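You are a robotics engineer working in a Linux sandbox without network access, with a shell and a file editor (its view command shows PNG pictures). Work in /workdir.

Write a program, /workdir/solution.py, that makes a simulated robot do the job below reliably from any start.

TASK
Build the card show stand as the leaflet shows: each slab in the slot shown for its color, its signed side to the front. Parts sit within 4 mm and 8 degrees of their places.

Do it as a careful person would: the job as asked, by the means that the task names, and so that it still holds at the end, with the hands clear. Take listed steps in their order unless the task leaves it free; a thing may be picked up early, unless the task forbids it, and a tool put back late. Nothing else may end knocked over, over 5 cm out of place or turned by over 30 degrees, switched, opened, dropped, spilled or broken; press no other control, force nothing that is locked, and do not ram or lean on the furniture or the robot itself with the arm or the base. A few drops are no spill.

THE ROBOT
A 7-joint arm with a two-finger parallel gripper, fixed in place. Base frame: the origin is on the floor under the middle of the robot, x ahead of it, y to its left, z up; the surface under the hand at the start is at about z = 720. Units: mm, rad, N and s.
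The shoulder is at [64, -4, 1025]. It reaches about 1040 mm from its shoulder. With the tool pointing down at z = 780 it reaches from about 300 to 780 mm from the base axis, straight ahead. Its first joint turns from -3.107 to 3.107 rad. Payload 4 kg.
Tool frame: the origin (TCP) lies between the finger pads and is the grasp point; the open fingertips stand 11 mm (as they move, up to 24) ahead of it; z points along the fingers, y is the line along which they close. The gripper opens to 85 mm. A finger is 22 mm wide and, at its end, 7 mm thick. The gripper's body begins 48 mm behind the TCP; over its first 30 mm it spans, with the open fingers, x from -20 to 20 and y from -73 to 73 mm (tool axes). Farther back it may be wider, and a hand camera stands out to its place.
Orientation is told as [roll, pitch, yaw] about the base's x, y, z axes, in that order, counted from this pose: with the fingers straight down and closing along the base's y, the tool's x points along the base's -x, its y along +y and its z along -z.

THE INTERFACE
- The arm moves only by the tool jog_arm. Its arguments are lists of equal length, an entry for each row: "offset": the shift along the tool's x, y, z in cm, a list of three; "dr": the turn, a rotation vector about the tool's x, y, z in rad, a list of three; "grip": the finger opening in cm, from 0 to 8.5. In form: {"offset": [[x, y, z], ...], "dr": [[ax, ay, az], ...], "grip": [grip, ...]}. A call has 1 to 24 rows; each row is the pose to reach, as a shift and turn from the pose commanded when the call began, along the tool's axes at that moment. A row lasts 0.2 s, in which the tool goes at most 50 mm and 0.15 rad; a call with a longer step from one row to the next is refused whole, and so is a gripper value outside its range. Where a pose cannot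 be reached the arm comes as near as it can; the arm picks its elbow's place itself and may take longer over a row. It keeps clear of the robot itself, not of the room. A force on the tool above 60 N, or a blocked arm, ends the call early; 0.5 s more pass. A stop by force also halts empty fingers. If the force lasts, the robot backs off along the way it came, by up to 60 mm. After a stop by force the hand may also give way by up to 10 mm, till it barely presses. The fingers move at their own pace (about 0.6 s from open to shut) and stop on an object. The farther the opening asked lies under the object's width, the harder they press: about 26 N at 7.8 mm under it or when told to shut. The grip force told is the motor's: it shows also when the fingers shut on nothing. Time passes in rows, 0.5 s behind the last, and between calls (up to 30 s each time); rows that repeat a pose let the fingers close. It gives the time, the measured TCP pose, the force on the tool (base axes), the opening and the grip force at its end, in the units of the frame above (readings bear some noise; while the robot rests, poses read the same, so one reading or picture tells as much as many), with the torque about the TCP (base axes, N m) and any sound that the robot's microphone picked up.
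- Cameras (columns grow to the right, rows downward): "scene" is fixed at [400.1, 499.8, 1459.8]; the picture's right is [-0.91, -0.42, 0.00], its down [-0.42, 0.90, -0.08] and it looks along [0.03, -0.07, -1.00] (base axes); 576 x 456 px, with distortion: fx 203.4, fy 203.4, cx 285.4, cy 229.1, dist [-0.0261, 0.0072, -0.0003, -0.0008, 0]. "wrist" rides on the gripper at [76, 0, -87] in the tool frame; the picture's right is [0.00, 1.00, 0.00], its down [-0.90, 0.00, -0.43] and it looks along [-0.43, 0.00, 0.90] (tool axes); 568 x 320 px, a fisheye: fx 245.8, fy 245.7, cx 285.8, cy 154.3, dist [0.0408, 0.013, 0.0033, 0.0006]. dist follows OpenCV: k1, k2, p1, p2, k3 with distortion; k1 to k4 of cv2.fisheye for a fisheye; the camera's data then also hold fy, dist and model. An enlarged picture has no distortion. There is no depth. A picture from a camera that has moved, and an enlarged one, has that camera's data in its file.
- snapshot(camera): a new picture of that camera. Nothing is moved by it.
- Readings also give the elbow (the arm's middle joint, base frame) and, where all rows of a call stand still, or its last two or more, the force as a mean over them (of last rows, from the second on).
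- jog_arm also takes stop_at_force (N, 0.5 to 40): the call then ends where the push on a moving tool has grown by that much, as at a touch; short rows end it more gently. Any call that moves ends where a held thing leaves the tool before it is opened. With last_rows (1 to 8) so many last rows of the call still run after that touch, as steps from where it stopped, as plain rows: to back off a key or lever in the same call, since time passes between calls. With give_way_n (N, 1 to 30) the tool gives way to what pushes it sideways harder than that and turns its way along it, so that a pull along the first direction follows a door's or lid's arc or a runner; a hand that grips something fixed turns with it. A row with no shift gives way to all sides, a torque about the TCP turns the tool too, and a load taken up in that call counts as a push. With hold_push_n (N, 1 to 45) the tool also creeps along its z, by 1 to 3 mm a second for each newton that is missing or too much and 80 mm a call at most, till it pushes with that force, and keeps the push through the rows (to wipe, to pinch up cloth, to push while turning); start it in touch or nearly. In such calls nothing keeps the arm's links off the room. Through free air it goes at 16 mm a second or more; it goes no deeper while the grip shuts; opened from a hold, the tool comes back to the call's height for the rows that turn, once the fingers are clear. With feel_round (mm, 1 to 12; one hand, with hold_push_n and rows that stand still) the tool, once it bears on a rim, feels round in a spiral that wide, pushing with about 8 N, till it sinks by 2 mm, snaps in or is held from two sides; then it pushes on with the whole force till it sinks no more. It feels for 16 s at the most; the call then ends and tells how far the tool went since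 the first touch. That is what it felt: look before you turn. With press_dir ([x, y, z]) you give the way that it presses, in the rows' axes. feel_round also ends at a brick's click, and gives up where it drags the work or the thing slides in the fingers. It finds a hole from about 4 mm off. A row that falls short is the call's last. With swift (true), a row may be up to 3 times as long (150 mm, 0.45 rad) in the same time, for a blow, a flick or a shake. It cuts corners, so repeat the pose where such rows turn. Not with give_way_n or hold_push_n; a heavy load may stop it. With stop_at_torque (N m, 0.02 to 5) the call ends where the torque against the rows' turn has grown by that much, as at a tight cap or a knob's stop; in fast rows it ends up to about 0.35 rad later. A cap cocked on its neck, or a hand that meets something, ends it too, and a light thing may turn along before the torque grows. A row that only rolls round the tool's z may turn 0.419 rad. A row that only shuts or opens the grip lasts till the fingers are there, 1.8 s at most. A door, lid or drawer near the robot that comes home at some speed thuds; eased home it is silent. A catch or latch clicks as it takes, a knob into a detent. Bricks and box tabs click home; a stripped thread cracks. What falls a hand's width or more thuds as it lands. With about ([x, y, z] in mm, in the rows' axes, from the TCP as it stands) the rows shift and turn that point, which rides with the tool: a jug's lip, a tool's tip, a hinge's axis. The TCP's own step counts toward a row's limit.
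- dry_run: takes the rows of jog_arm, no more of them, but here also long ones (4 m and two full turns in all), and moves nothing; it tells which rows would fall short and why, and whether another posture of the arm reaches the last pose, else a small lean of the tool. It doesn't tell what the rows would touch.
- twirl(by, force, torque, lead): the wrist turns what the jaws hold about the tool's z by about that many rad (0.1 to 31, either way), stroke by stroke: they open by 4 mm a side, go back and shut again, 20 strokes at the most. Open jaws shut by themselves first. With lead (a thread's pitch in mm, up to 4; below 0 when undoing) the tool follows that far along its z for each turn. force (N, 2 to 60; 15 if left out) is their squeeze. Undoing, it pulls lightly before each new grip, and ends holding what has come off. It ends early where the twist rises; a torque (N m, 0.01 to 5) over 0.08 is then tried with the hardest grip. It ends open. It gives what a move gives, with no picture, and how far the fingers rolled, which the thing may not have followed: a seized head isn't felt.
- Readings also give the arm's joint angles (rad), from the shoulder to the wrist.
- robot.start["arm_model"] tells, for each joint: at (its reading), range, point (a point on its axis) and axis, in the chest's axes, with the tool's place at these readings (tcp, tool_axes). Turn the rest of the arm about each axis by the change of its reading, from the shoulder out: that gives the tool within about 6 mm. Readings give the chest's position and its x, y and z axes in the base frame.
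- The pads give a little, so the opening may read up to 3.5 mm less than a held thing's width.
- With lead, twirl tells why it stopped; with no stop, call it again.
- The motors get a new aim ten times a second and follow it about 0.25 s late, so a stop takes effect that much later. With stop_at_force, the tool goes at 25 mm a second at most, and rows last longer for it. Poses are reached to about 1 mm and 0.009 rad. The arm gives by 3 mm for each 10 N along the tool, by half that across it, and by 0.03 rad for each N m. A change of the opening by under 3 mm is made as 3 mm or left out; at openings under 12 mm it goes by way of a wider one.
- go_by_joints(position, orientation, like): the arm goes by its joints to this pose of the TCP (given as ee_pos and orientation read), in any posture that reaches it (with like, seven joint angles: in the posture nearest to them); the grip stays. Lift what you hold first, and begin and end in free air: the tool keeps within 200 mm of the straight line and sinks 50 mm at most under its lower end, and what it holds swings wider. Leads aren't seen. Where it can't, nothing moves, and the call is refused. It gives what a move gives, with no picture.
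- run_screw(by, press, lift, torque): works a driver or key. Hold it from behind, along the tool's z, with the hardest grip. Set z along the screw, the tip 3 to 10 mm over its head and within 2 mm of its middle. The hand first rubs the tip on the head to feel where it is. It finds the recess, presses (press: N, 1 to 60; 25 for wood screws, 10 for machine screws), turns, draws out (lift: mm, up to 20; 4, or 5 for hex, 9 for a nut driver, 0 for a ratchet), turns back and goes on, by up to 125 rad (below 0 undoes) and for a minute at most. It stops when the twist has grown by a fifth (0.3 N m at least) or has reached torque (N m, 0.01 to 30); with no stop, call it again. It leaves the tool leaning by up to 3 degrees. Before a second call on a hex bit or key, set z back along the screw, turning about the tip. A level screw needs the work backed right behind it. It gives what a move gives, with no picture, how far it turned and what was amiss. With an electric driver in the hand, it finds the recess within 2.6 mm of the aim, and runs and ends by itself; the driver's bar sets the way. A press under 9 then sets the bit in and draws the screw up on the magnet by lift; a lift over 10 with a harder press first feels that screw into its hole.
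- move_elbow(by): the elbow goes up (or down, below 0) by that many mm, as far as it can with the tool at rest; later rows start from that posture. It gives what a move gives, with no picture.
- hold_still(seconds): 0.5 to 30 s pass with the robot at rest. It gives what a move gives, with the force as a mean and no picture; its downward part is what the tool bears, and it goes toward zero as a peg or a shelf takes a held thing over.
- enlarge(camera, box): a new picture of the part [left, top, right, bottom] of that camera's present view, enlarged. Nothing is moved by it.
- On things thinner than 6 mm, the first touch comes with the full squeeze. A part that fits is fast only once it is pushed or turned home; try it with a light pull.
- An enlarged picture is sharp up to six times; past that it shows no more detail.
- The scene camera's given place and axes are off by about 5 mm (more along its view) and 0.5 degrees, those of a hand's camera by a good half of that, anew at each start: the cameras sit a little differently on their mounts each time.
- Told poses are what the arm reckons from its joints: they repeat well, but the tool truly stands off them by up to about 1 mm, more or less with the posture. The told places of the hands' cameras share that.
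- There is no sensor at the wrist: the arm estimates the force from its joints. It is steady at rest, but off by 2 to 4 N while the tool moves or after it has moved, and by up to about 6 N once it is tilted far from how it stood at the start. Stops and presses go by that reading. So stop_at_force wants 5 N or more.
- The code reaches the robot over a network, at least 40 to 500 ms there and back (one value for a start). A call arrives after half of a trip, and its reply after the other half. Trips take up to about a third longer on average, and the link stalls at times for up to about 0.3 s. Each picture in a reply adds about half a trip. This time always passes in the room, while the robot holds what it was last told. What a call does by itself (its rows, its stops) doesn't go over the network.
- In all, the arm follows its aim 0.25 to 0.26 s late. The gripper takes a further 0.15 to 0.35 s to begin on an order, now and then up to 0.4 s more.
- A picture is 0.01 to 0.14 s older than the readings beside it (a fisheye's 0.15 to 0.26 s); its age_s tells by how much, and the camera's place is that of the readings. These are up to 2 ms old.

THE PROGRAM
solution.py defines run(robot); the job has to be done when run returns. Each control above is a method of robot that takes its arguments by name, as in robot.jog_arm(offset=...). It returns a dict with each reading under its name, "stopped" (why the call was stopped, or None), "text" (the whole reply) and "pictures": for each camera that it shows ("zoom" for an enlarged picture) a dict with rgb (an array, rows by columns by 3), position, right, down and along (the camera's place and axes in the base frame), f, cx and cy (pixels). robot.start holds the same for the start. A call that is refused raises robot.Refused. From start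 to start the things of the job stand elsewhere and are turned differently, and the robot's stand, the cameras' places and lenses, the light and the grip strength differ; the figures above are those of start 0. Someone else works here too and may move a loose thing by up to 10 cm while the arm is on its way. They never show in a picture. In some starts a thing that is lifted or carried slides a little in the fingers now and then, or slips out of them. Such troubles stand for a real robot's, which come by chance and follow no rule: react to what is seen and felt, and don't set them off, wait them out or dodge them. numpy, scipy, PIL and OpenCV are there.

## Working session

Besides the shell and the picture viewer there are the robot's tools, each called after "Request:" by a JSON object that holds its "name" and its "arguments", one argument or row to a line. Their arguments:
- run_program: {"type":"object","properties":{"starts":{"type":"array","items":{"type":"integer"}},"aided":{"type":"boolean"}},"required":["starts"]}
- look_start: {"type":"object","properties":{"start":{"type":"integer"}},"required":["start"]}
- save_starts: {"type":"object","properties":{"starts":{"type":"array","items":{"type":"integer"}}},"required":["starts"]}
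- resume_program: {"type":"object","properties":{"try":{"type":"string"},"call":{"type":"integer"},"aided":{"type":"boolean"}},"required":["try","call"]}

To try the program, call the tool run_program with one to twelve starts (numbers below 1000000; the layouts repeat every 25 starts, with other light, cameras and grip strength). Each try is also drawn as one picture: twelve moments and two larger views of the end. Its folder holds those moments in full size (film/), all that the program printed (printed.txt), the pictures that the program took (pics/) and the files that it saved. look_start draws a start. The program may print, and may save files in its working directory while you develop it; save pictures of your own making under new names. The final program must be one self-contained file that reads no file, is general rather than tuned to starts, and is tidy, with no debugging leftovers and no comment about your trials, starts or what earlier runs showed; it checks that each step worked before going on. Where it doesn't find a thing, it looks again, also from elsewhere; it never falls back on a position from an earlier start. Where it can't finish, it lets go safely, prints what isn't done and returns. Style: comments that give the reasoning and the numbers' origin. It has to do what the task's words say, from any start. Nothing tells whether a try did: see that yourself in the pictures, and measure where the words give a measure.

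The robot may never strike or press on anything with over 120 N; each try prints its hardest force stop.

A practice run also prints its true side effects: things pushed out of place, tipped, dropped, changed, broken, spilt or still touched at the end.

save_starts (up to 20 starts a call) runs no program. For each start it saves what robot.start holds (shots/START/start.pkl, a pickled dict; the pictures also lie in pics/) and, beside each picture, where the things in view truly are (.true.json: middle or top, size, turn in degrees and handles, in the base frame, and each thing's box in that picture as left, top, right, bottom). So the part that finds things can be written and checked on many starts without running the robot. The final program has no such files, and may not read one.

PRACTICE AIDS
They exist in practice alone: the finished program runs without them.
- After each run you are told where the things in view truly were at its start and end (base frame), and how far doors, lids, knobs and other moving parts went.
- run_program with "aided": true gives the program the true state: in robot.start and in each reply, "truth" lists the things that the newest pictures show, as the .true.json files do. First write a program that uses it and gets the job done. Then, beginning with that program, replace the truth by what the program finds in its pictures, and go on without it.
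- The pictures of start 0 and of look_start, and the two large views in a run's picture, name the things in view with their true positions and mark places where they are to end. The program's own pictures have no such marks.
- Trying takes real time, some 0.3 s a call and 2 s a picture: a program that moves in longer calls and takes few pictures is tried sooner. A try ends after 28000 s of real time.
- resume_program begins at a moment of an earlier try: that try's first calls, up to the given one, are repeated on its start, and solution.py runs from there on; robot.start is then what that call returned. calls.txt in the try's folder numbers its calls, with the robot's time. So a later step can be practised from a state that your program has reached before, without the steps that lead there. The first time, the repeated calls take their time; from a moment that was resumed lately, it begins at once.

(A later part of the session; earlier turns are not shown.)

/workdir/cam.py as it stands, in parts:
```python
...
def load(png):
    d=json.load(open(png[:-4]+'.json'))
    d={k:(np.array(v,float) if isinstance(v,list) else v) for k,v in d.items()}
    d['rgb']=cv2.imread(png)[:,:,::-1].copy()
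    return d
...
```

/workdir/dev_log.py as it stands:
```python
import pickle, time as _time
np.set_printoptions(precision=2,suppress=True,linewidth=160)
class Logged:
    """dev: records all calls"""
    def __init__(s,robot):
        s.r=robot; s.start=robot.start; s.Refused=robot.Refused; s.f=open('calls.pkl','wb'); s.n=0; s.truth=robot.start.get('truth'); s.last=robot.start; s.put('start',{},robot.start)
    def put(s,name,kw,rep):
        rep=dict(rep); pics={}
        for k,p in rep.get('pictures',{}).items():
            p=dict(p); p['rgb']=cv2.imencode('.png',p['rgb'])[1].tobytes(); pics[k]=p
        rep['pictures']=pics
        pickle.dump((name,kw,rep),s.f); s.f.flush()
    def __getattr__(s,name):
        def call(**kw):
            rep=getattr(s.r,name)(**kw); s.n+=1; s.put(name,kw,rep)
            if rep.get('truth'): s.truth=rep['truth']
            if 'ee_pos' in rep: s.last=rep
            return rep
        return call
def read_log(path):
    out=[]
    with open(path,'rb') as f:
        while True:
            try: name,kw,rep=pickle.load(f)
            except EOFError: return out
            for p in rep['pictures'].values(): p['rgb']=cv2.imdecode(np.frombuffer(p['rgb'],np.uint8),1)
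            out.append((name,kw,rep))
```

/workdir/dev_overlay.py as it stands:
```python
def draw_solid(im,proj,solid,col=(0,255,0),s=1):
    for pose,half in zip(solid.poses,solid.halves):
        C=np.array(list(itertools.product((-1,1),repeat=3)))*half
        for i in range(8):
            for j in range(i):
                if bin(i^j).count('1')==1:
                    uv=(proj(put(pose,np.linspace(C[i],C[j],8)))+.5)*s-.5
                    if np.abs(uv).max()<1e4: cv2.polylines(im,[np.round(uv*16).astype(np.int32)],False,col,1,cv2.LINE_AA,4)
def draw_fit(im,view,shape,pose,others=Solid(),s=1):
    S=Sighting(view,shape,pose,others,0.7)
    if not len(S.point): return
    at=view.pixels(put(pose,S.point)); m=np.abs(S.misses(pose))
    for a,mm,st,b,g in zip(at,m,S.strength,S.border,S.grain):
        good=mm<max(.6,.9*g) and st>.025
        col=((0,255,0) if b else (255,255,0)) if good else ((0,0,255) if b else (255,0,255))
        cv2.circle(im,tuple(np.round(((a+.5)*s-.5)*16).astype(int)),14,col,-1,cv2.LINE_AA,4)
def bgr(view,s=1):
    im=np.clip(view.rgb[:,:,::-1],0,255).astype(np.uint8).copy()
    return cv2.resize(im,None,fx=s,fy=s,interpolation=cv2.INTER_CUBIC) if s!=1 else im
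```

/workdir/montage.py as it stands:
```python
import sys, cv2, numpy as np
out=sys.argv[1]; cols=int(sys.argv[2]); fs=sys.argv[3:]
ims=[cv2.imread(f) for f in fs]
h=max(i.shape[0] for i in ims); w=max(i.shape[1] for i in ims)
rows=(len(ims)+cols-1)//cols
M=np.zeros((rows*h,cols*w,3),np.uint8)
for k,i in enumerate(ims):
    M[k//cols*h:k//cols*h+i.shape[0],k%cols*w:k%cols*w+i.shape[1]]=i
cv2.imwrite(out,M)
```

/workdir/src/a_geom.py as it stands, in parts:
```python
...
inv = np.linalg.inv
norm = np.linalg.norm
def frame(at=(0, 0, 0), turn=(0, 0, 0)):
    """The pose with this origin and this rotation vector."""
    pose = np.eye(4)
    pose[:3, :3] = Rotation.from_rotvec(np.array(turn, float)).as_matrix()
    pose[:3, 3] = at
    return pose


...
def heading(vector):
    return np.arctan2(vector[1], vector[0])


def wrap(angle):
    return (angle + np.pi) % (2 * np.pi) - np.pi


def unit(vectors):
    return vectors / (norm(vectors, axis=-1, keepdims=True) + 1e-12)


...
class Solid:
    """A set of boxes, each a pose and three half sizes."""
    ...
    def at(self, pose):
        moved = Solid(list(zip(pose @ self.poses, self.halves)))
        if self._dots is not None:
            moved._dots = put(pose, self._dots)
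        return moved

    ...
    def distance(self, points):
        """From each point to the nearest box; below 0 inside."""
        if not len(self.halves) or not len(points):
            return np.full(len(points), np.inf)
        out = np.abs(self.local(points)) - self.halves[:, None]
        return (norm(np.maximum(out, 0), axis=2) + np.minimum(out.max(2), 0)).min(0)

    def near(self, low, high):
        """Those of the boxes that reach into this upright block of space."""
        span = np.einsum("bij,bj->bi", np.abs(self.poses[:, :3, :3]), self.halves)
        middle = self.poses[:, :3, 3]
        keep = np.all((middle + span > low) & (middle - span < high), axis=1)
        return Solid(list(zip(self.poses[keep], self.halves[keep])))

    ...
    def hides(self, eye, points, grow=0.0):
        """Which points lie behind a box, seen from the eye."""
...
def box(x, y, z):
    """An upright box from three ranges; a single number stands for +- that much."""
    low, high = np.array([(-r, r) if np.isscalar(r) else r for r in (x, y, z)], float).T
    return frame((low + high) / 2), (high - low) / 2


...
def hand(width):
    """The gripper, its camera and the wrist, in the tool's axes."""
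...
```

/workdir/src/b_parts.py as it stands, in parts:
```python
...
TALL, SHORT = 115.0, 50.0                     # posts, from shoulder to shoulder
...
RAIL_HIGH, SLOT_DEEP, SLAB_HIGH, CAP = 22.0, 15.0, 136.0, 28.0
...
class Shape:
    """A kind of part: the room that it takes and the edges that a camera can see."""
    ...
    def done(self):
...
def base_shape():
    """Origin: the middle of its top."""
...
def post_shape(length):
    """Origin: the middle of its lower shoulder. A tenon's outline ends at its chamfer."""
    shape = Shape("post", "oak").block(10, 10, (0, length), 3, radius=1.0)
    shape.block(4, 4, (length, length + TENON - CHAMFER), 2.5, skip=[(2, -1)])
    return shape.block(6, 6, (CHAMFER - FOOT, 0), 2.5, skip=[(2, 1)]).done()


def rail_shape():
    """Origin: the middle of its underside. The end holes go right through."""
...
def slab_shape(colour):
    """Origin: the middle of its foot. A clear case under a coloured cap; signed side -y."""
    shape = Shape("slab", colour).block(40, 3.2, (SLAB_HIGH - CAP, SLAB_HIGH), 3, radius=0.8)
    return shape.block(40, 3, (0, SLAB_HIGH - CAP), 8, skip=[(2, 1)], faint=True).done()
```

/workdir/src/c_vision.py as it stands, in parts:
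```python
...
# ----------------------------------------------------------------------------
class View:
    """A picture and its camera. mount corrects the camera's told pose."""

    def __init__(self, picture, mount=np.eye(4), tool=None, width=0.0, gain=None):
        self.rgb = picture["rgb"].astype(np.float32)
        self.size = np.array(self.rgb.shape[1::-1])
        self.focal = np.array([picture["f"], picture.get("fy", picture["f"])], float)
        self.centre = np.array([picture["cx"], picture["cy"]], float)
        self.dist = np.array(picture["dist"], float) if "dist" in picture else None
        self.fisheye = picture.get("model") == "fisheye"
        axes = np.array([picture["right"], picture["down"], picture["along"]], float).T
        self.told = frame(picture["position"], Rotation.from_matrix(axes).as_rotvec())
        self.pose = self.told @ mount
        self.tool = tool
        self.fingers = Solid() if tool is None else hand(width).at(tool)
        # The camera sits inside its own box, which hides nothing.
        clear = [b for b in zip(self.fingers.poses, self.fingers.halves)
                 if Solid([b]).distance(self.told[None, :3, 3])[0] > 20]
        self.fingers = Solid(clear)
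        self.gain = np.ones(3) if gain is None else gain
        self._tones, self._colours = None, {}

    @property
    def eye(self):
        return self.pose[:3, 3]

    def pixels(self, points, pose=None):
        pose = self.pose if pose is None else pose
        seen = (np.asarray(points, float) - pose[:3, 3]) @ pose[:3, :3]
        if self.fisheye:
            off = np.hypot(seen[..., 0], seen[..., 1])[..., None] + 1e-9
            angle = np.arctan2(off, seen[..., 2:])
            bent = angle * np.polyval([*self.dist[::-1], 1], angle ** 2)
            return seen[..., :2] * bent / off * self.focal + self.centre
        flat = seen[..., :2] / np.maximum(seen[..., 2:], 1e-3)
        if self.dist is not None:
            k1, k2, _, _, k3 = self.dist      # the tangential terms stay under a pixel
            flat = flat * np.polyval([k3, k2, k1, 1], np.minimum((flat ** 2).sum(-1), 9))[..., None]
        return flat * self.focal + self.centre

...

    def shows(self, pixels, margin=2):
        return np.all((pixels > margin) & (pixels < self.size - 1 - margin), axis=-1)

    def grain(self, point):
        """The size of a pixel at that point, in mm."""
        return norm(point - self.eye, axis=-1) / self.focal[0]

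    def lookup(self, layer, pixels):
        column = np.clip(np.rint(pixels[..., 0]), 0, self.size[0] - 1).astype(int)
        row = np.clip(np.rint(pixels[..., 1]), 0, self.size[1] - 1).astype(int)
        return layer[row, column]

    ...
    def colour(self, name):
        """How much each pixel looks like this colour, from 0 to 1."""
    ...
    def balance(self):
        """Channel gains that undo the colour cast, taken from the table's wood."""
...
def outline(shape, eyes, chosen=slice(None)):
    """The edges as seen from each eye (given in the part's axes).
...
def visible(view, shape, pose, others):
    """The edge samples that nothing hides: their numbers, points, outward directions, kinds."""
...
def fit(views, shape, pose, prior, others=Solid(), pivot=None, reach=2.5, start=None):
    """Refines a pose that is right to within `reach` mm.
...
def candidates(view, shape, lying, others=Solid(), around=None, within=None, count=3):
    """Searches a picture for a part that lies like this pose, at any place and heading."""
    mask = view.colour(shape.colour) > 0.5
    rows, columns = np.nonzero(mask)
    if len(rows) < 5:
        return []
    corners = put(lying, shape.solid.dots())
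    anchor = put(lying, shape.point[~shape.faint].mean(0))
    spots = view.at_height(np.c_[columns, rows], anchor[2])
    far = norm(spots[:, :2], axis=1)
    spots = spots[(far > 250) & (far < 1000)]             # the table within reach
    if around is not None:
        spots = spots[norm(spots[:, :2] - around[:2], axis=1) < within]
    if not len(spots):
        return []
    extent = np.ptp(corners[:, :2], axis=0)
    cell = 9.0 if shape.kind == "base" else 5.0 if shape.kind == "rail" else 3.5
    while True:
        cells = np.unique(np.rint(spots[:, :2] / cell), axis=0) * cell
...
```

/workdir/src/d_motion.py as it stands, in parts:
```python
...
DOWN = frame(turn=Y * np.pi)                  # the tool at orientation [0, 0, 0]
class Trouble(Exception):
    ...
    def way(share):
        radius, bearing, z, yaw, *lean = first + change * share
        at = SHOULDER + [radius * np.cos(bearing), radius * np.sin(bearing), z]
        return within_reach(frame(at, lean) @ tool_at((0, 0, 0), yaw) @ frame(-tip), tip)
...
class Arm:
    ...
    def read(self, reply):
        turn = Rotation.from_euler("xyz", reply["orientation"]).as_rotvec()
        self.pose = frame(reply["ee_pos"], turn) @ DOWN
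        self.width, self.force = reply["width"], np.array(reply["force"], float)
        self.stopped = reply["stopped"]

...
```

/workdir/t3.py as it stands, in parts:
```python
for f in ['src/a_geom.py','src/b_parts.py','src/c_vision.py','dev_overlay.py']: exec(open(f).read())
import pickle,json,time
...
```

Request:
{"name": "run_program", "arguments": {
  "starts": [3,4,32,1,59]
}}

```text
start 3: the program ran to its end; ended at 29 s after 17 calls; force stops 0; side effects: none; picture: runs/013_start3/film.png
truly, at the start (base frame, mm): display base middle [411.0, 347.0, 732.0], turned -159.0 degrees; short post middle [274.0, 612.0, 766.0], turned -48.0 degrees; short post middle [234.0, 657.0, 766.0], turned -48.0 degrees; slotted rail middle [155.0, 546.0, 751.0], turned -48.0 degrees; tall post middle [314.0, 568.0, 799.0], turned -48.0 degrees; tall post middle [194.0, 702.0, 799.0], turned -48.0 degrees; slotted rail middle [205.0, 591.0, 751.0], turned -48.0 degrees; autograph slab middle [683.0, 0.0, 794.0], turned -53.0 degrees; autograph slab middle [672.0, 122.0, 794.0], turned 127.0 degrees; autograph slab middle [632.0, -40.0, 794.0], turned 127.0 degrees; autograph slab middle [735.0, 39.0, 794.0], turned -53.0 degrees; autograph slab middle [568.0, 43.0, 794.0], turned -53.0 degrees; autograph slab middle [620.0, 82.0, 794.0], turned -53.0 degrees; sorting block middle [652.0, 41.0, 734.0], turned -53.0 degrees
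truly, at the end (base frame, mm): display base middle [411.0, 347.0, 732.0], turned -159.0 degrees; short post middle [274.0, 612.0, 766.0], turned -48.0 degrees; short post middle [234.0, 657.0, 766.0], turned -48.0 degrees; slotted rail middle [155.0, 546.0, 751.0], turned -48.0 degrees; tall post middle [314.0, 568.0, 799.0], turned -48.0 degrees; tall post middle [194.0, 702.0, 799.0], turned -48.0 degrees; slotted rail middle [205.0, 591.0, 751.0], turned -48.0 degrees; autograph slab middle [683.0, 0.0, 794.0], turned -53.0 degrees; autograph slab middle [672.0, 122.0, 794.0], turned 127.0 degrees; autograph slab middle [632.0, -40.0, 794.0], turned 127.0 degrees; autograph slab middle [735.0, 39.0, 794.0], turned -53.0 degrees; autograph slab middle [568.0, 43.0, 794.0], turned -53.0 degrees; autograph slab middle [620.0, 82.0, 794.0], turned -53.0 degrees; foam block middle [205.0, 591.0, 730.0], turned -48.0 degrees
[720.01   1.8    1.6 ] [1.391, 0.873, -0.429, 0.396, 0.133, 1.801, 1.51] 28.2

start 4: the program ran to its end; ended at 32 s after 17 calls; force stops 0; side effects: none; picture: runs/013_start4/film.png
truly, at the start (base frame, mm): display base middle [515.0, 371.0, 732.0], turned 78.0 degrees; short post middle [347.0, 655.0, 766.0], turned -40.0 degrees; short post middle [301.0, 693.0, 766.0], turned -40.0 degrees; slotted rail middle [239.0, 572.0, 751.0], turned -40.0 degrees; tall post middle [393.0, 616.0, 799.0], turned -40.0 degrees; tall post middle [255.0, 731.0, 799.0], turned -40.0 degrees; slotted rail middle [282.0, 624.0, 751.0], turned -40.0 degrees; autograph slab middle [779.0, 87.0, 794.0], turned -41.0 degrees; autograph slab middle [743.0, 205.0, 794.0], turned 139.0 degrees; autograph slab middle [736.0,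 38.0, 794.0], turned 139.0 degrees; autograph slab middle [821.0, 136.0, 794.0], turned -41.0 degrees; autograph slab middle [658.0, 107.0, 794.0], turned -41.0 degrees; autograph slab middle [700.0, 156.0, 794.0], turned -41.0 degrees; foam block middle [282.0, 623.0, 730.0], turned -40.0 degrees
truly, at the end (base frame, mm): display base middle [515.0, 371.0, 732.0], turned 78.0 degrees; short post middle [347.0, 655.0, 766.0], turned -40.0 degrees; short post middle [301.0, 693.0, 766.0], turned -40.0 degrees; slotted rail middle [239.0, 572.0, 751.0], turned -40.0 degrees; tall post middle [393.0, 616.0, 799.0], turned -40.0 degrees; tall post middle [255.0, 731.0, 799.0], turned -40.0 degrees; slotted rail middle [282.0, 624.0, 751.0], turned -40.0 degrees; autograph slab middle [779.0, 87.0, 794.0], turned -41.0 degrees; autograph slab middle [743.0, 205.0, 794.0], turned 139.0 degrees; autograph slab middle [736.0, 38.0, 794.0], turned 139.0 degrees; autograph slab middle [821.0, 136.0, 794.0], turned -41.0 degrees; autograph slab middle [658.0, 107.0, 794.0], turned -41.0 degrees; autograph slab middle [700.0, 156.0, 794.0], turned -41.0 degrees; foam block middle [282.0, 623.0, 730.0], turned -40.0 degrees
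[720.05   1.8    1.6 ] [1.492, 0.843, 0.101, 0.41, -0.298, 1.81, 1.623] 31.3

start 32: the program ran to its end; ended at 22 s after 16 calls; force stops 0; side effects: none; picture: runs/013_start32/film.png
truly, at the start (base frame, mm): display base middle [556.0, 391.0, 732.0], turned -34.0 degrees; short post middle [362.0, 630.0, 766.0], turned -40.0 degrees; short post middle [316.0, 669.0, 766.0], turned -40.0 degrees; slotted rail middle [253.0, 548.0, 751.0], turned -40.0 degrees; tall post middle [407.0, 591.0, 799.0], turned -40.0 degrees; tall post middle [270.0, 707.0, 799.0], turned -40.0 degrees; slotted rail middle [297.0, 600.0, 751.0], turned -40.0 degrees; autograph slab middle [745.0, 119.0, 794.0], turned -39.0 degrees; autograph slab middle [704.0, 235.0, 794.0], turned 141.0 degrees; autograph slab middle [704.0, 69.0, 794.0], turned 141.0 degrees; autograph slab middle [785.0, 170.0, 794.0], turned -39.0 degrees; autograph slab middle [623.0, 134.0, 794.0], turned -39.0 degrees; autograph slab middle [664.0, 184.0, 794.0], turned -39.0 degrees; sorting block middle [704.0, 152.0, 734.0], turned -39.0 degrees
truly, at the end (base frame, mm): display base middle [556.0, 391.0, 732.0], turned -34.0 degrees; short post middle [362.0, 630.0, 766.0], turned -40.0 degrees; short post middle [316.0, 669.0, 766.0], turned -40.0 degrees; slotted rail middle [253.0, 548.0, 751.0], turned -40.0 degrees; tall post middle [407.0, 591.0, 799.0], turned -40.0 degrees; tall post middle [270.0, 707.0, 799.0], turned -40.0 degrees; slotted rail middle [297.0, 600.0, 751.0], turned -40.0 degrees; autograph slab middle [745.0, 119.0, 794.0], turned -39.0 degrees; autograph slab middle [704.0, 235.0, 794.0], turned 141.0 degrees; autograph slab middle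 [704.0, 69.0, 794.0], turned 141.0 degrees; autograph slab middle [785.0, 170.0, 794.0], turned -39.0 degrees; autograph slab middle [623.0, 134.0, 794.0], turned -39.0 degrees; autograph slab middle [664.0, 184.0, 794.0], turned -39.0 degrees; foam block middle [296.0, 599.0, 730.0], turned -40.0 degrees
[719.54   1.8    1.6 ] [1.351, 0.899, -0.702, 0.396, 0.37, 1.81, 1.452] 22.3

start 1: the program ran to its end; ended at 36 s after 18 calls; force stops 0; side effects: none; picture: runs/013_start1/film.png
truly, at the start (base frame, mm): display base middle [390.0, 351.0, 732.0], turned 118.0 degrees; short post middle [199.0, 616.0, 766.0], turned -44.0 degrees; short post middle [155.0, 657.0, 766.0], turned -44.0 degrees; slotted rail middle [85.0, 540.0, 751.0], turned -44.0 degrees; tall post middle [242.0, 574.0, 799.0], turned -44.0 degrees; tall post middle [112.0, 699.0, 799.0], turned -44.0 degrees; slotted rail middle [132.0, 590.0, 751.0], turned -44.0 degrees; autograph slab middle [591.0, 55.0, 794.0], turned -43.0 degrees; autograph slab middle [559.0, 173.0, 794.0], turned 137.0 degrees; autograph slab middle [546.0, 7.0, 794.0], turned 137.0 degrees; autograph slab middle [635.0, 102.0, 794.0], turned -43.0 degrees; autograph slab middle [471.0, 78.0, 794.0], turned -43.0 degrees; autograph slab middle [515.0, 126.0, 794.0], turned -43.0 degrees; sorting block middle [553.0, 90.0, 734.0], turned -43.0 degrees; red price sign middle [806.0, -255.0, 737.0], turned -45.0 degrees; blue t-shirt middle [908.0, 30.0, 752.0], its own corners (two of the hem, then the upper outer ends) [[855.0, -29.0, 721.0], [900.0, 28.0, 721.0], [1012.0, -5.0, 721.0], [815.0, 46.0, 721.0]], the middle of its top edge [983.0, 73.0, 725.0], 21% lying open
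truly, at the end (base frame, mm): display base middle [390.0, 351.0, 732.0], turned 118.0 degrees; short post middle [199.0, 616.0, 766.0], turned -44.0 degrees; short post middle [155.0, 657.0, 766.0], turned -44.0 degrees; slotted rail middle [85.0, 540.0, 751.0], turned -44.0 degrees; tall post middle [242.0, 574.0, 799.0], turned -44.0 degrees; tall post middle [112.0, 699.0, 799.0], turned -44.0 degrees; slotted rail middle [132.0, 590.0, 751.0], turned -44.0 degrees; autograph slab middle [591.0, 55.0, 794.0], turned -43.0 degrees; autograph slab middle [559.0, 173.0, 794.0], turned 137.0 degrees; autograph slab middle [546.0, 7.0, 794.0], turned 137.0 degrees; autograph slab middle [635.0, 102.0, 794.0], turned -43.0 degrees; autograph slab middle [471.0, 78.0, 794.0], turned -43.0 degrees; autograph slab middle [515.0, 126.0, 794.0], turned -43.0 degrees; foam block middle [131.0, 589.0, 730.0], turned -44.0 degrees
[720.25   1.81   1.6 ] [1.391, 0.874, -0.421, 0.393, 0.124, 1.803, 1.517] 35.0

start 59: the program ran to its end; ended at 29 s after 17 calls; force stops 0; side effects: none; picture: runs/013_start59/film.png
truly, at the start (base frame, mm): display base middle [439.0, 334.0, 732.0], turned -61.0 degrees; short post middle [278.0, 600.0, 766.0], turned -49.0 degrees; short post middle [239.0, 646.0, 766.0], turned -49.0 degrees; slotted rail middle [158.0, 537.0, 751.0], turned -49.0 degrees; tall post middle [317.0, 555.0, 799.0], turned -49.0 degrees; tall post middle [200.0, 691.0, 799.0], turned -49.0 degrees; slotted rail middle [209.0, 581.0, 751.0], turned -49.0 degrees; autograph slab middle [666.0, 11.0, 794.0], turned -65.0 degrees; autograph slab middle [682.0, 133.0, 794.0], turned 115.0 degrees; autograph slab middle [607.0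, -16.0, 794.0], turned 115.0 degrees; autograph slab middle [725.0, 39.0, 794.0], turned -65.0 degrees; autograph slab middle [564.0, 79.0, 794.0], turned -65.0 degrees; autograph slab middle [623.0, 106.0, 794.0], turned -65.0 degrees; foam block middle [209.0, 580.0, 730.0], turned -49.0 degrees
truly, at the end (base frame, mm): display base middle [439.0, 334.0, 732.0], turned -61.0 degrees; short post middle [278.0, 600.0, 766.0], turned -49.0 degrees; short post middle [239.0, 646.0, 766.0], turned -49.0 degrees; slotted rail middle [158.0, 537.0, 751.0], turned -49.0 degrees; tall post middle [317.0, 555.0, 799.0], turned -49.0 degrees; tall post middle [200.0, 691.0, 799.0], turned -49.0 degrees; slotted rail middle [209.0, 581.0, 751.0], turned -49.0 degrees; autograph slab middle [666.0, 11.0, 794.0], turned -65.0 degrees; autograph slab middle [682.0, 133.0, 794.0], turned 115.0 degrees; autograph slab middle [607.0, -16.0, 794.0], turned 115.0 degrees; autograph slab middle [725.0, 39.0, 794.0], turned -65.0 degrees; autograph slab middle [564.0, 79.0, 794.0], turned -65.0 degrees; autograph slab middle [623.0, 106.0, 794.0], turned -65.0 degrees; foam block middle [209.0, 580.0, 730.0], turned -49.0 degrees
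[718.91   1.79   1.6 ] [1.503, 0.84, 0.147, 0.422, -0.333, 1.806, 1.634] 28.3
```

```bash
cd /workdir; python3 montage.py pics/m.png 8 runs/013_start3/pics/*zoom.png runs/013_start32/pics/*zoom.png runs/013_start59/pics/*zoom.png; python3 -c "
import cv2
a=cv2.imread('pics/m.png');print(a.shape);cv2.imwrite('pics/m.png',cv2.resize(a,None,fx=.4,fy=.4,interpolation=cv2.INTER_AREA))"
```

```text
(1704, 4544, 3)
```

View /workdir/pics/m.png

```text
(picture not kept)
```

```bash
cd /workdir; cat > lib.py <<'E'
import glob,json,time,sys
for f in sorted(glob.glob('/workdir/src/*.py'))+['/workdir/dev_overlay.py','/workdir/dev_log.py']: exec(compile(open(f).read(),f,'exec'))
def toolof(r): return frame(r['ee_pos'],Rotation.from_euler('xyz',r['orientation']).as_rotvec())@DOWN
def views_of(run,mount=np.eye(4)):
    V=[]
    for n,kw,r in read_log(f'/workdir/runs/{run}/calls.pkl'):
        if 'ee_pos' in r: last=r
        if 'zoom' in r['pictures']: V.append(View(r['pictures']['zoom'],mount,toolof(last),last['width']))
    return V
def truth_of(run):
    s=int(run.split('start')[1])%25
    T={}
    for c in ['scene','wrist']:
        for t in json.load(open(f'/workdir/shots/{s}/pics/000_{c}.true.json'))['things']: T[(t['name'],tuple(t['centre']))]=t
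    return list(T.values())
E
cat > t7.py <<'E'
exec(open('lib.py').read())
S={'display base':(base_shape(),744),'slotted rail':(rail_shape(),740),'tall post':(post_shape(TALL),740),'short post':(post_shape(SHORT),740)}
for c in ['red','yellow','green','blue','orange','purple']: S[c]=(slab_shape(c),726)
for run in sys.argv[1:]:
    V=views_of(run)[1:7]; T=truth_of(run)
    G=[v.balance() for v in V]; g=np.median(G,axis=0); print(run,g,np.std(G,axis=0))
    for v in V: v.gain=g
    for n,(sh,z) in S.items():
        t0=time.time(); out=[]
        tr=[t for t in T if t['name']==n] if sh.kind!='slab' else [t for t in T if 'slab' in t['name']]
        for v in V:
            C=candidates(v,sh,frame((0,0,z)),count=4 if sh.kind=='post' else 2)
            out.append(' '.join('%.0f:%.0f'%(min(norm(put(p,sh.middle)[:2]-t['centre'][:2]) for t in tr),sc*100) for p,sc in C if sc>.3))
        print('  ',n[:7],' | '.join(out),'%.0fs'%(time.time()-t0))
E
python3 t7.py 013_start3 013_start32 013_start59
```

```text
013_start3 [1.04 1.   0.96] [0. 0. 0.]
   display  | 2:96 | 3:98 | 3:98 | 5:98 321:42 | 314:40 54:34 6s
   slotted  |  | 274:39 | 268:46 | 4:100 3:92 | 2:100 2:92 12s
   tall po 563:32 | 617:53 603:42 554:36 579:30 | 322:59 305:36 222:36 | 1:98 21:36 | 1:91 6:62 58:46 62:44 | 5:60 3:55 67:45 20:35 5s
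   short p 587:46 616:43 639:42 | 687:47 614:43 662:42 636:38 |  | 59:71 37:69 361:41 324:36 | 61:71 87:69 4:49 3:47 | 5:50 5:48 68:47 70:45 4s
   red 1:76 21:45 | 7:48 27:39 | 56:69 34:57 |  |  |  2s
   yellow 1:87 23:58 | 4:92 14:67 | 5:97 23:65 | 13:32 |  |  2s
   green 4:61 19:46 | 181:52 14:49 | 22:72 46:60 | 24:31 93:31 | 809:65 802:40 | 627:60 848:45 3s
   blue 1:73 106:49 | 3:99 20:69 | 8:99 29:88 |  |  |  3s
   orange 1:46 18:33 | 200:36 6:34 | 5:72 24:42 |  | 668:35 431:33 | 684:41 645:40 3s
   purple 2:67 18:44 | 5:57 21:41 | 5:48 19:47 |  |  |  1s
013_start32 [1.02 1.01 0.97] [0.01 0.   0.01]
   display  |  | 2:97 104:39 | 2:92 | 3:91 106:41 | 5:92 335:38 6s
   slotted  | 347:42 | 341:40 | 1:99 1:98 | 1:100 1:96 | 2:99 3:96 13s
   tall po  |  | 461:42 491:33 519:31 | 3:73 60:59 525:55 476:47 | 2:68 4:62 64:53 16:41 | 2:79 3:69 11:48 19:45 6s
   short p 483:72 501:36 | 438:37 434:34 432:34 489:34 | 590:42 528:40 566:36 | 3:67 57:56 38:43 612:34 | 3:62 64:54 2:51 62:49 | 3:60 3:60 59:58 61:56 4s
   red 2:68 17:34 | 3:65 21:49 | 7:49 38:43 |  |  |  2s
   yellow  | 2:90 17:49 | 1:96 16:67 | 1:98 26:92 | 266:32 | 348:39 317:30 2s
   green 0:86 20:46 | 2:83 16:66 | 2:55 20:47 | 23:38 15:30 | 726:64 749:57 | 513:56 508:51 3s
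   blue 7:59 187:44 | 1:72 139:54 | 2:99 21:74 |  |  |  2s
   orange 0:58 19:39 | 2:67 23:49 | 1:64 19:40 | 3:68 16:54 | 211:40 261:37 | 416:59 411:49 5s
   purple  | 2:64 25:37 | 1:55 13:47 | 36:76 16:59 |  |  1s
013_start59 [1.02 0.99 0.99] [0. 0. 0.]
   display  | 3:96 | 2:99 109:41 | 2:99 109:35 | 2:93 342:38 | 3:96 335:40 6s
   slotted  | 332:30 | 333:38 362:31 |  | 3:100 3:86 | 2:100 2:97 12s
   tall po 1050:97 504:34 | 385:33 368:32 533:31 | 361:41 561:37 177:35 540:30 | 2:99 16:77 17:35 315:33 | 1:90 59:46 63:38 19:35 | 1:69 4:62 65:42 51:38 5s
   short p 563:46 534:36 633:31 | 596:46 629:33 665:30 | 641:41 629:40 691:39 674:38 | 38:68 59:67 68:41 257:37 | 91:65 73:63 59:54 3:51 | 65:50 65:50 90:50 10:48 4s
   red 2:91 17:60 | 4:65 13:60 | 42:79 4:79 |  |  |  2s
   yellow 2:82 19:73 | 1:78 25:52 | 2:93 17:65 | 21:39 340:36 | 403:37 311:36 |  2s
   green 3:61 214:36 | 221:51 0:49 | 46:64 21:62 |  | 805:77 797:58 | 503:84 505:70 3s
   blue 2:72 110:49 | 1:73 23:57 | 1:93 22:88 |  |  |  3s
   orange 4:68 13:48 | 231:95 4:45 | 2:61 19:34 | 31:80 3:72 | 644:37 | 463:50 463:42 3s
   purple 5:78 14:59 | 2:84 17:56 | 3:69 14:64 | 22:96 2:44 |  |  1s
```

```bash
cd /workdir; cat > t8.py <<'E'
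exec(open('lib.py').read())
rows=[]
pal={'red':(0,0,255),'orange':(0,140,255),'yellow':(0,255,255),'green':(0,200,0),'blue':(255,80,0),'purple':(255,0,200),'walnut':(40,60,110),'oak':(255,255,255)}
for run in ['013_start3','013_start32','013_start59']:
    V=views_of(run); g=np.median([v.balance() for v in V[1:7]],axis=0); r=[]
    T=truth_of(run)
    for k,name in ((1 if run!='013_start32' else 2,'slab'),(6,'post')):
        v=V[k]; v.gain=g
        c=np.mean([t['centre'] for t in T if name in t['name']],axis=0); u=v.pixels(c+[0,0,20]).astype(int)
        sl=np.s_[max(0,u[1]-110):max(0,u[1]-110)+220,u[0]-110:u[0]+110]
        m=np.zeros_like(v.rgb)
        for n,col in pal.items(): m+=v.colour(n)[...,None]*np.array(col)*(1 if name=='post' or n not in('oak','walnut') else 0)*(1 if name=='slab' or n in('oak','walnut') else 0)
        r+=[bgr(v)[sl],np.clip(m,0,255).astype(np.uint8)[sl]]
    rows.append(np.hstack(r))
cv2.imwrite('pics/m.png',cv2.resize(np.vstack(rows),None,fx=1.8,fy=1.8,interpolation=cv2.INTER_CUBIC))
E
python3 t8.py
```

```text
(no output)
```

View /workdir/pics/m.png

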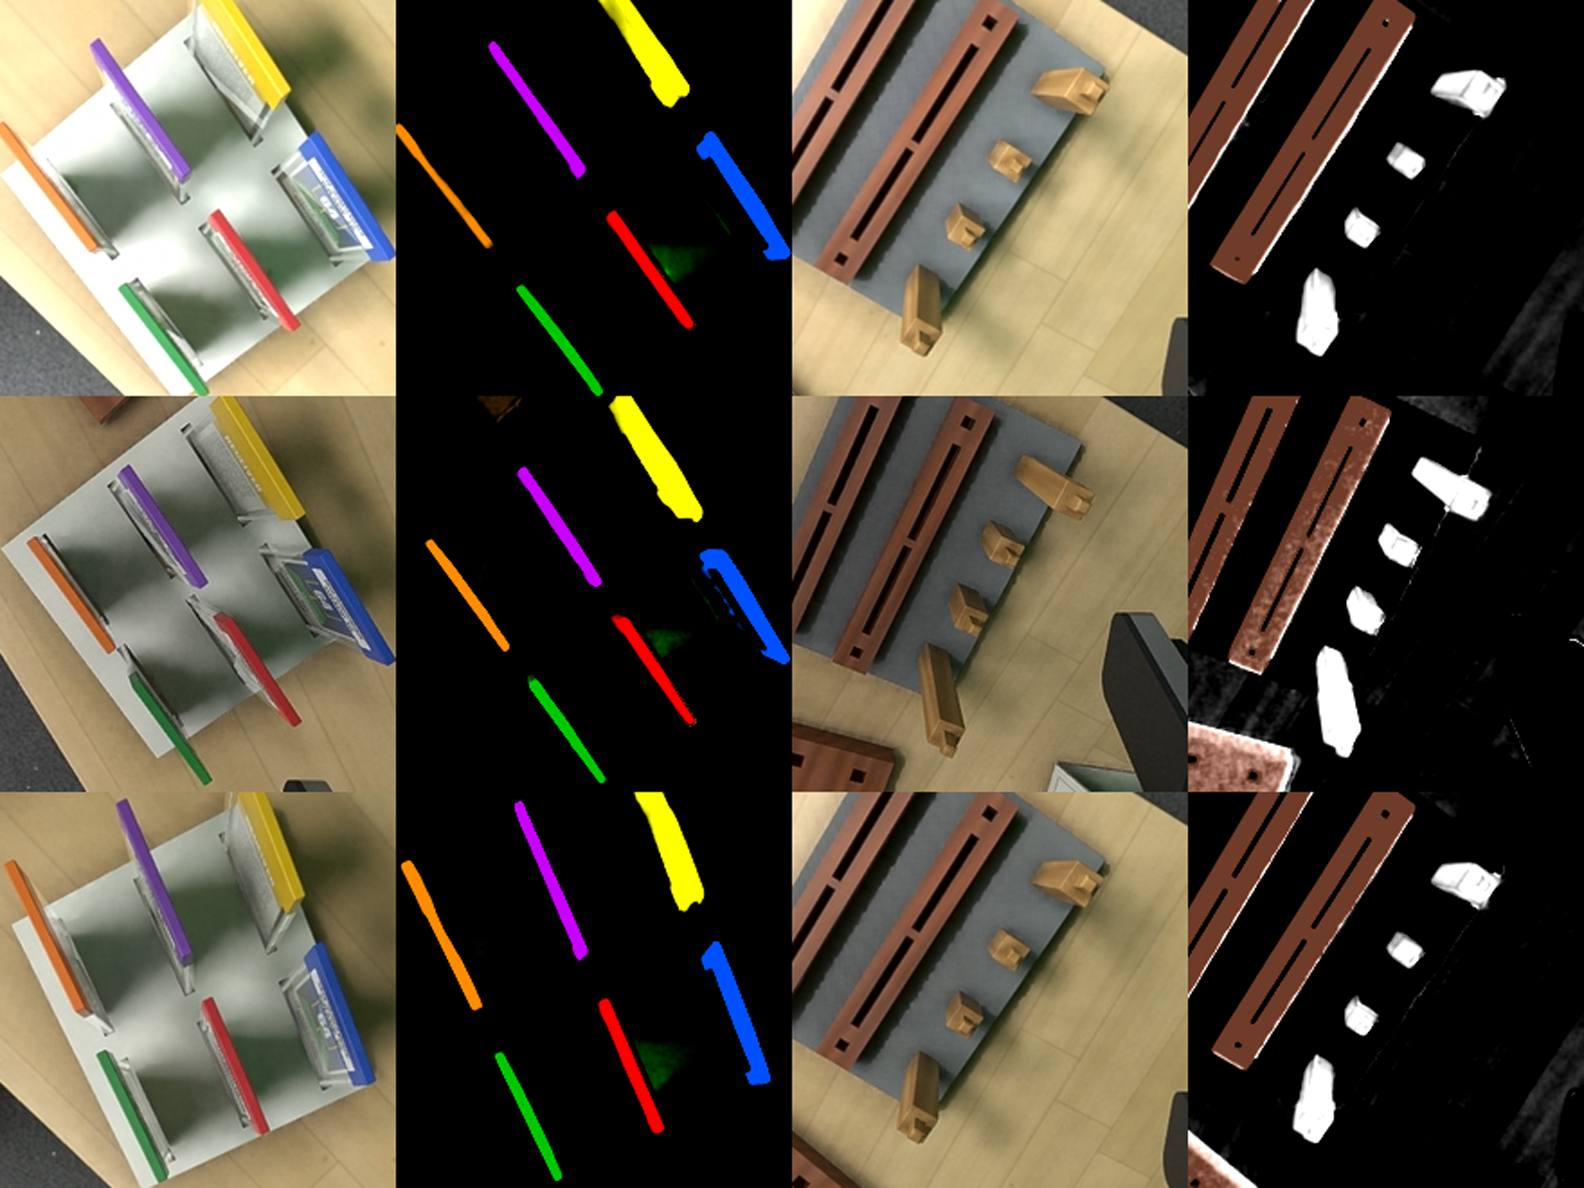

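```bash
cd /workdir; python3 - <<'E'
s=open('src/c_vision.py').read()
# the hand camera's enlargements are all that is used: plain pinhole pictures
a=s.index("class View:"); b=s.index("    def shows(")
s=s[:a]+'''class View:
    """An enlarged picture of the hand camera. mount corrects the camera's told pose."""

    def __init__(self, picture, mount, tool, width, gain=None):
        self.rgb = picture["rgb"].astype(np.float32)
        self.size = np.array(self.rgb.shape[1::-1])
        self.focal, self.centre = picture["f"], np.array([picture["cx"], picture["cy"]], float)
        axes = np.array([picture["right"], picture["down"], picture["along"]], float).T
        self.told = frame(picture["position"], Rotation.from_matrix(axes).as_rotvec())
        self.pose, self.tool = self.told @ mount, tool
        # Of the hand, only the palm and the fingers can be in the way.
        self.fingers = hand(width).near((-20, -99, -95), (20, 99, 99)).at(tool)
        self.gain = np.ones(3) if gain is None else gain
        self._tones, self._colours = None, {}

    @property
    def eye(self):
        return self.pose[:3, 3]

    def pixels(self, points, pose=None):
        pose = self.pose if pose is None else pose
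        seen = (np.asarray(points, float) - pose[:3, 3]) @ pose[:3, :3]
        return seen[..., :2] / np.maximum(seen[..., 2:], 1e-3) * self.focal + self.centre

    def at_height(self, pixels, z):
        """Where the rays through these pixels meet a level plane; nan if they do not."""
        flat = (np.asarray(pixels, float) - self.centre) / self.focal
        rays = np.c_[flat, np.ones(len(flat))] @ self.pose[:3, :3].T
        far = (z - self.eye[2]) / np.where(rays[:, 2] < -1e-3, rays[:, 2], np.nan)
        return self.eye + rays * far[:, None]

'''+s[b:]
s=s.replace("return norm(point - self.eye, axis=-1) / self.focal[0]","return (point - self.eye) @ self.pose[:3, 2] / self.focal")
s=s.replace("(far > 250) & (far < 1000)","(far > 280) & (far < 950)")
s+='''

def support(view, shape, pose, others):
    """What share of the part's outline the view shows, and how much of that has its colour."""
    chosen, point, across, border = visible(view, shape, pose, others)
    firm = border & ~shape.faint[chosen] & ~shape.rim[chosen]
    _, _, facing, outer = outline(shape, put(inv(pose), view.eye)[None])
    whole = (facing & outer & ~shape.faint & ~shape.rim).sum()
    if firm.sum() < 8:
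        return 0.0, 0.0
    inside = view.pixels(put(pose, point[firm] - 2.0 * across[firm]))
    return firm.sum() / whole, view.lookup(view.colour(shape.colour), inside).mean()


def resting(pose, shift, turn, sag=0.5):
    """A prior for a part that rests on something: it may slide, and turn about the vertical."""
    up = np.abs(pose[2, :3]) > 0.9
    return np.r_[np.where(up, sag, shift), np.where(up, turn, 0.004 * sag)]


def confirm(views, shape, pose, others):
    """The pose refined on all views that show the part, and how well they bear it out."""
    rated = [(view, *support(view, shape, pose, others)) for view in views]
    rated = [r for r in rated if r[1] > 0.3]
    if not rated:
        return pose, 0.0
    pose = fit([r[0] for r in rated], shape, pose, resting(pose, 4, 0.08), others, reach=4)[0]
    # Between views the arm's reckoning is out by a millimetre, so each gets that much slack.
    marks = [fit([view], shape, pose, resting(pose, 1, 0.01), others)[1]
             * min(1, support(view, shape, pose, others)[1] / 0.5) for view, _, _ in rated]
    shares = np.array([r[1] for r in rated])
    return pose, shares @ marks / (shares.sum() + 0.2)


def find(views, shape, lyings, others, wanted=1, around=None, within=None):
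    """The poses of the `wanted` best-confirmed parts of this shape, with their marks."""
    def middle(pose):
        return put(pose, shape.middle)

    tried, found = [], []
    for lying in lyings:
        socket = holder(shape, lying)
        for view in sorted(views, key=lambda v: -v.colour(shape.colour).sum()):
            for pose, score in candidates(view, shape, lying, others, around, within, wanted + 2):
                same = any(norm(middle(pose) - middle(p)) < 3 and pose[:3, 0] @ p[:3, 0] > 0.99
                           for p in tried)
                if score > 0.3 and not same:
                    tried.append(pose)
                    pose, mark = confirm(views, shape, pose, others + socket.at(pose))
                    if mark > 0.45 and others.distance(middle(pose)[None])[0] > 0:
                        found.append((pose, mark))
            found.sort(key=lambda f: -f[1])
            found = [f for k, f in enumerate(found)
                     if all(norm(middle(f[0]) - middle(g[0])) > 20 for g in found[:k])]
            if len(found) >= wanted and found[wanted - 1][1] > 0.72:
                return found[:wanted]
    return found[:wanted]


def signed_side(views, shape, pose, others):
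    """Above 0 if a slab's -y side is the signed one, below 0 if it is the other.

    That side has a white label on the lower half of the cap; the back is plain.
    """
    vote = 0.0
    for side, view in itertools.product((-1, 1), views):
        label = put(pose, list(itertools.product(np.linspace(-26, 26, 9), [3.5 * side],
                                                 SLAB_HIGH - CAP + np.array([5, 8, 11]))))
        squareness = unit(view.eye - label.mean(0)) @ pose[:3, 1] * side
        pixels = view.pixels(label)
        seen = view.shows(pixels) & ~(others + view.fingers).hides(view.eye, label, 1.0)
        if squareness > 0.15:
            coloured = view.lookup(view.colour(shape.colour), pixels)
            vote += side * squareness * (seen * (2 * coloured - 1)).mean()
    return vote
'''
open('src/c_vision.py','w').write(s)
s=open('src/b_parts.py').read()
s+='''

def assembly(members):
    """One shape out of several, each with its pose in the whole."""
    shape = Shape("base", "walnut")
    for member, pose in members:
        shape.boxes += [(pose @ p, half) for p, half in member.boxes]
        shape.opaque += [(pose @ p, half) for p, half in member.opaque]
        table = np.array(member.samples, float)
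        table[:, :12] = (table[:, :12].reshape(-1, 4, 3) @ pose[:3, :3].T).reshape(-1, 12)
        table[:, :3] += pose[:3, 3]
        table[:, 15] += len(shape.samples)
        shape.samples += table.tolist()
    return shape.done()


def upright(pose):
    return pose[2, 2] > 0.9


def holder(shape, pose):
    """What hides the foot of a standing post or slab, in the part's axes."""
    if shape.kind == "post" and upright(pose):
        return Solid([box(15, 15, (-20, -0.3))])
    if shape.kind == "slab" and upright(pose):
        return Solid([box(45, 8, (-2, 22))])
    return Solid()
'''
open('src/b_parts.py','w').write(s)
E
cat > t7.py <<'E'
exec(open('lib.py').read())
S={'display base':(base_shape(),744,1),'slotted rail':(rail_shape(),740,2),'tall post':(post_shape(TALL),740,2),'short post':(post_shape(SHORT),740,2)}
for c in ['red','yellow','green','blue','orange','purple']: S[c]=(slab_shape(c),726,1)
for run in sys.argv[1:]:
    V=views_of(run)[1:7]; T=truth_of(run)
    G=[v.balance() for v in V]; g=np.median(G,axis=0); print(run)
    for v in V: v.gain=g
    out=[]; room=Solid(); t0=time.time(); sl=[]
    for n,(sh,z,k) in S.items():
        tr=[t for t in T if t['name']==n] if sh.kind!='slab' else [t for t in T if 'slab' in t['name']]
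        F=find(V,sh,[frame((0,0,z))],room,k)
        for p,m in F:
            t=min(tr,key=lambda t:norm(put(p,sh.middle)[:2]-t['centre'][:2])); room=room+sh.solid.at(p)
            o='%s %.0f(%.2f)'%(n[:6],norm(put(p,sh.middle)[:2]-t['centre'][:2]),m)
            if sh.kind=='base': o+=' dy%.0f'%np.degrees(wrap(heading(p[:3,0])-np.radians(t['yaw'])))
            if sh.kind=='slab': sl.append((sh,p,t))
            out.append(o)
    print('  ',' | '.join(out),'%.0fs'%(time.time()-t0))
    print('   votes',[round(float(signed_side(V,sh,p,sum([s2.solid.at(p2) for s2,p2,_ in sl if s2 is not sh],Solid()))*np.cos(heading(p[:3,0])-np.radians(t['yaw']))),2) for sh,p,t in sl])
E
python3 t7.py 013_start3 013_start32 013_start59 & python3 t7.py 013_start1 013_start4 > /tmp/o2; wait; cat /tmp/o2
```

```text
013_start3
   displa 3(0.94) dy-0 | slotte 3(0.84) | slotte 2(0.81) | tall p 2(0.83) | tall p 3(0.76) | short  2(0.80) | short  5(0.54) | red 2(0.78) | yellow 2(0.80) | green 2(0.81) | blue 1(0.83) | orange 2(0.80) | purple 2(0.82) 31s
   votes [-0.13, 0.09, 0.44, 0.25, -0.11, -0.21]
013_start32
   displa 1(0.94) dy0 | slotte 1(0.92) | slotte 1(0.86) | tall p 2(0.80) | tall p 2(0.79) | short  1(0.81) | short  1(0.73) | red 0(0.79) | yellow 1(0.87) | green 0(0.93) | blue 1(0.86) | orange 0(0.90) | purple 1(0.90) 16s
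   votes [0.39, 0.2, 0.27, 0.63, -0.04, 0.11]
013_start59
   displa 2(0.94) dy0 | slotte 2(0.84) | slotte 2(0.83) | tall p 2(0.84) | tall p 2(0.81) | short  2(0.81) | short  3(0.70) | red 1(0.77) | yellow 2(0.88) | green 1(0.86) | blue 1(0.83) | orange 1(0.85) | purple 2(0.79) 30s
   votes [-0.0, 0.19, 0.39, 0.24, -0.32, -0.0]
013_start1
   displa 2(0.94) dy0 | slotte 2(0.88) | slotte 3(0.88) | tall p 3(0.84) | tall p 6(0.60) | short  2(0.78) | short  2(0.73) | red 1(0.86) | yellow 2(0.87) | green 788(0.62) | blue 2(0.89) | orange 1(0.92) | purple 7(0.52) 33s
   votes [-0.9, 0.49, 0.01, -0.09, 0.55, -0.62]
013_start4
   displa 5(0.93) dy0 | slotte 5(0.92) | slotte 4(0.90) | tall p 5(0.87) | tall p 3(0.84) | short  5(0.76) | short  4(0.70) | red 3(0.80) | yellow 4(0.89) | green 3(0.86) | blue 4(0.78) | orange 5(0.83) | purple 3(0.75) 22s
   votes [0.39, 0.26, 0.18, 0.76, 0.05, 0.39]
```

```bash
cd /workdir; cat > t9.py <<'E'
exec(open('lib.py').read())
V=views_of('013_start1')[1:7]; T=truth_of('013_start1')
g=np.median([v.balance() for v in V],axis=0)
for v in V: v.gain=g
sh=slab_shape('green'); p=frame((546,7,726),Z*np.radians(137))
for v in V[:3]: print([(q[:2,3].round(),round(s,2)) for q,s in candidates(v,sh,frame((0,0,726)))], support(v,sh,p,Solid()))
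print(confirm(V,sh,p,Solid()))
F=find(V,sh,[frame((0,0,726))],Solid(),2); print([(q[:3,3],m) for q,m in F])
ims=[]
for v in [V[0],V[1],V[5]]:
    im=bgr(v)
    for q,m in F: draw_solid(im,v.pixels,sh.solid.at(q),(255,0,255))
    ims.append(im)
cv2.imwrite('pics/m.png',np.hstack(ims))
E
python3 t9.py
```

```text
[(array([543.,   8.]), np.float64(0.51)), (array([563.,  -6.]), np.float64(0.32)), (array([525.,  25.]), np.float64(0.3))] (np.float64(1.0), np.float32(0.54609245))
[(array([ 819., -130.]), np.float64(0.45)), (array([544.,  -1.]), np.float64(0.44)), (array([794., -94.]), np.float64(0.35))] (np.float64(1.0), np.float32(0.17165004))
[(array([903., 117.]), np.float64(0.8)), (array([881., 130.]), np.float64(0.4)), (array([565., -31.]), np.float64(0.27))] (np.float64(0.3974358974358974), np.float32(0.41935483))
(array([[ -0.73,  -0.69,   0.  , 547.15],
       [  0.69,  -0.73,   0.  ,   6.96],
       [ -0.  ,   0.  ,   1.  , 725.3 ],
       [  0.  ,   0.  ,   0.  ,   1.  ]]), np.float64(0.7297988450715478))
[(array([262.74, 903.23, 726.02]), np.float64(0.6198347107438016)), (array([119.72, 921.34, 726.03]), np.float64(0.6026239067055394))]
```

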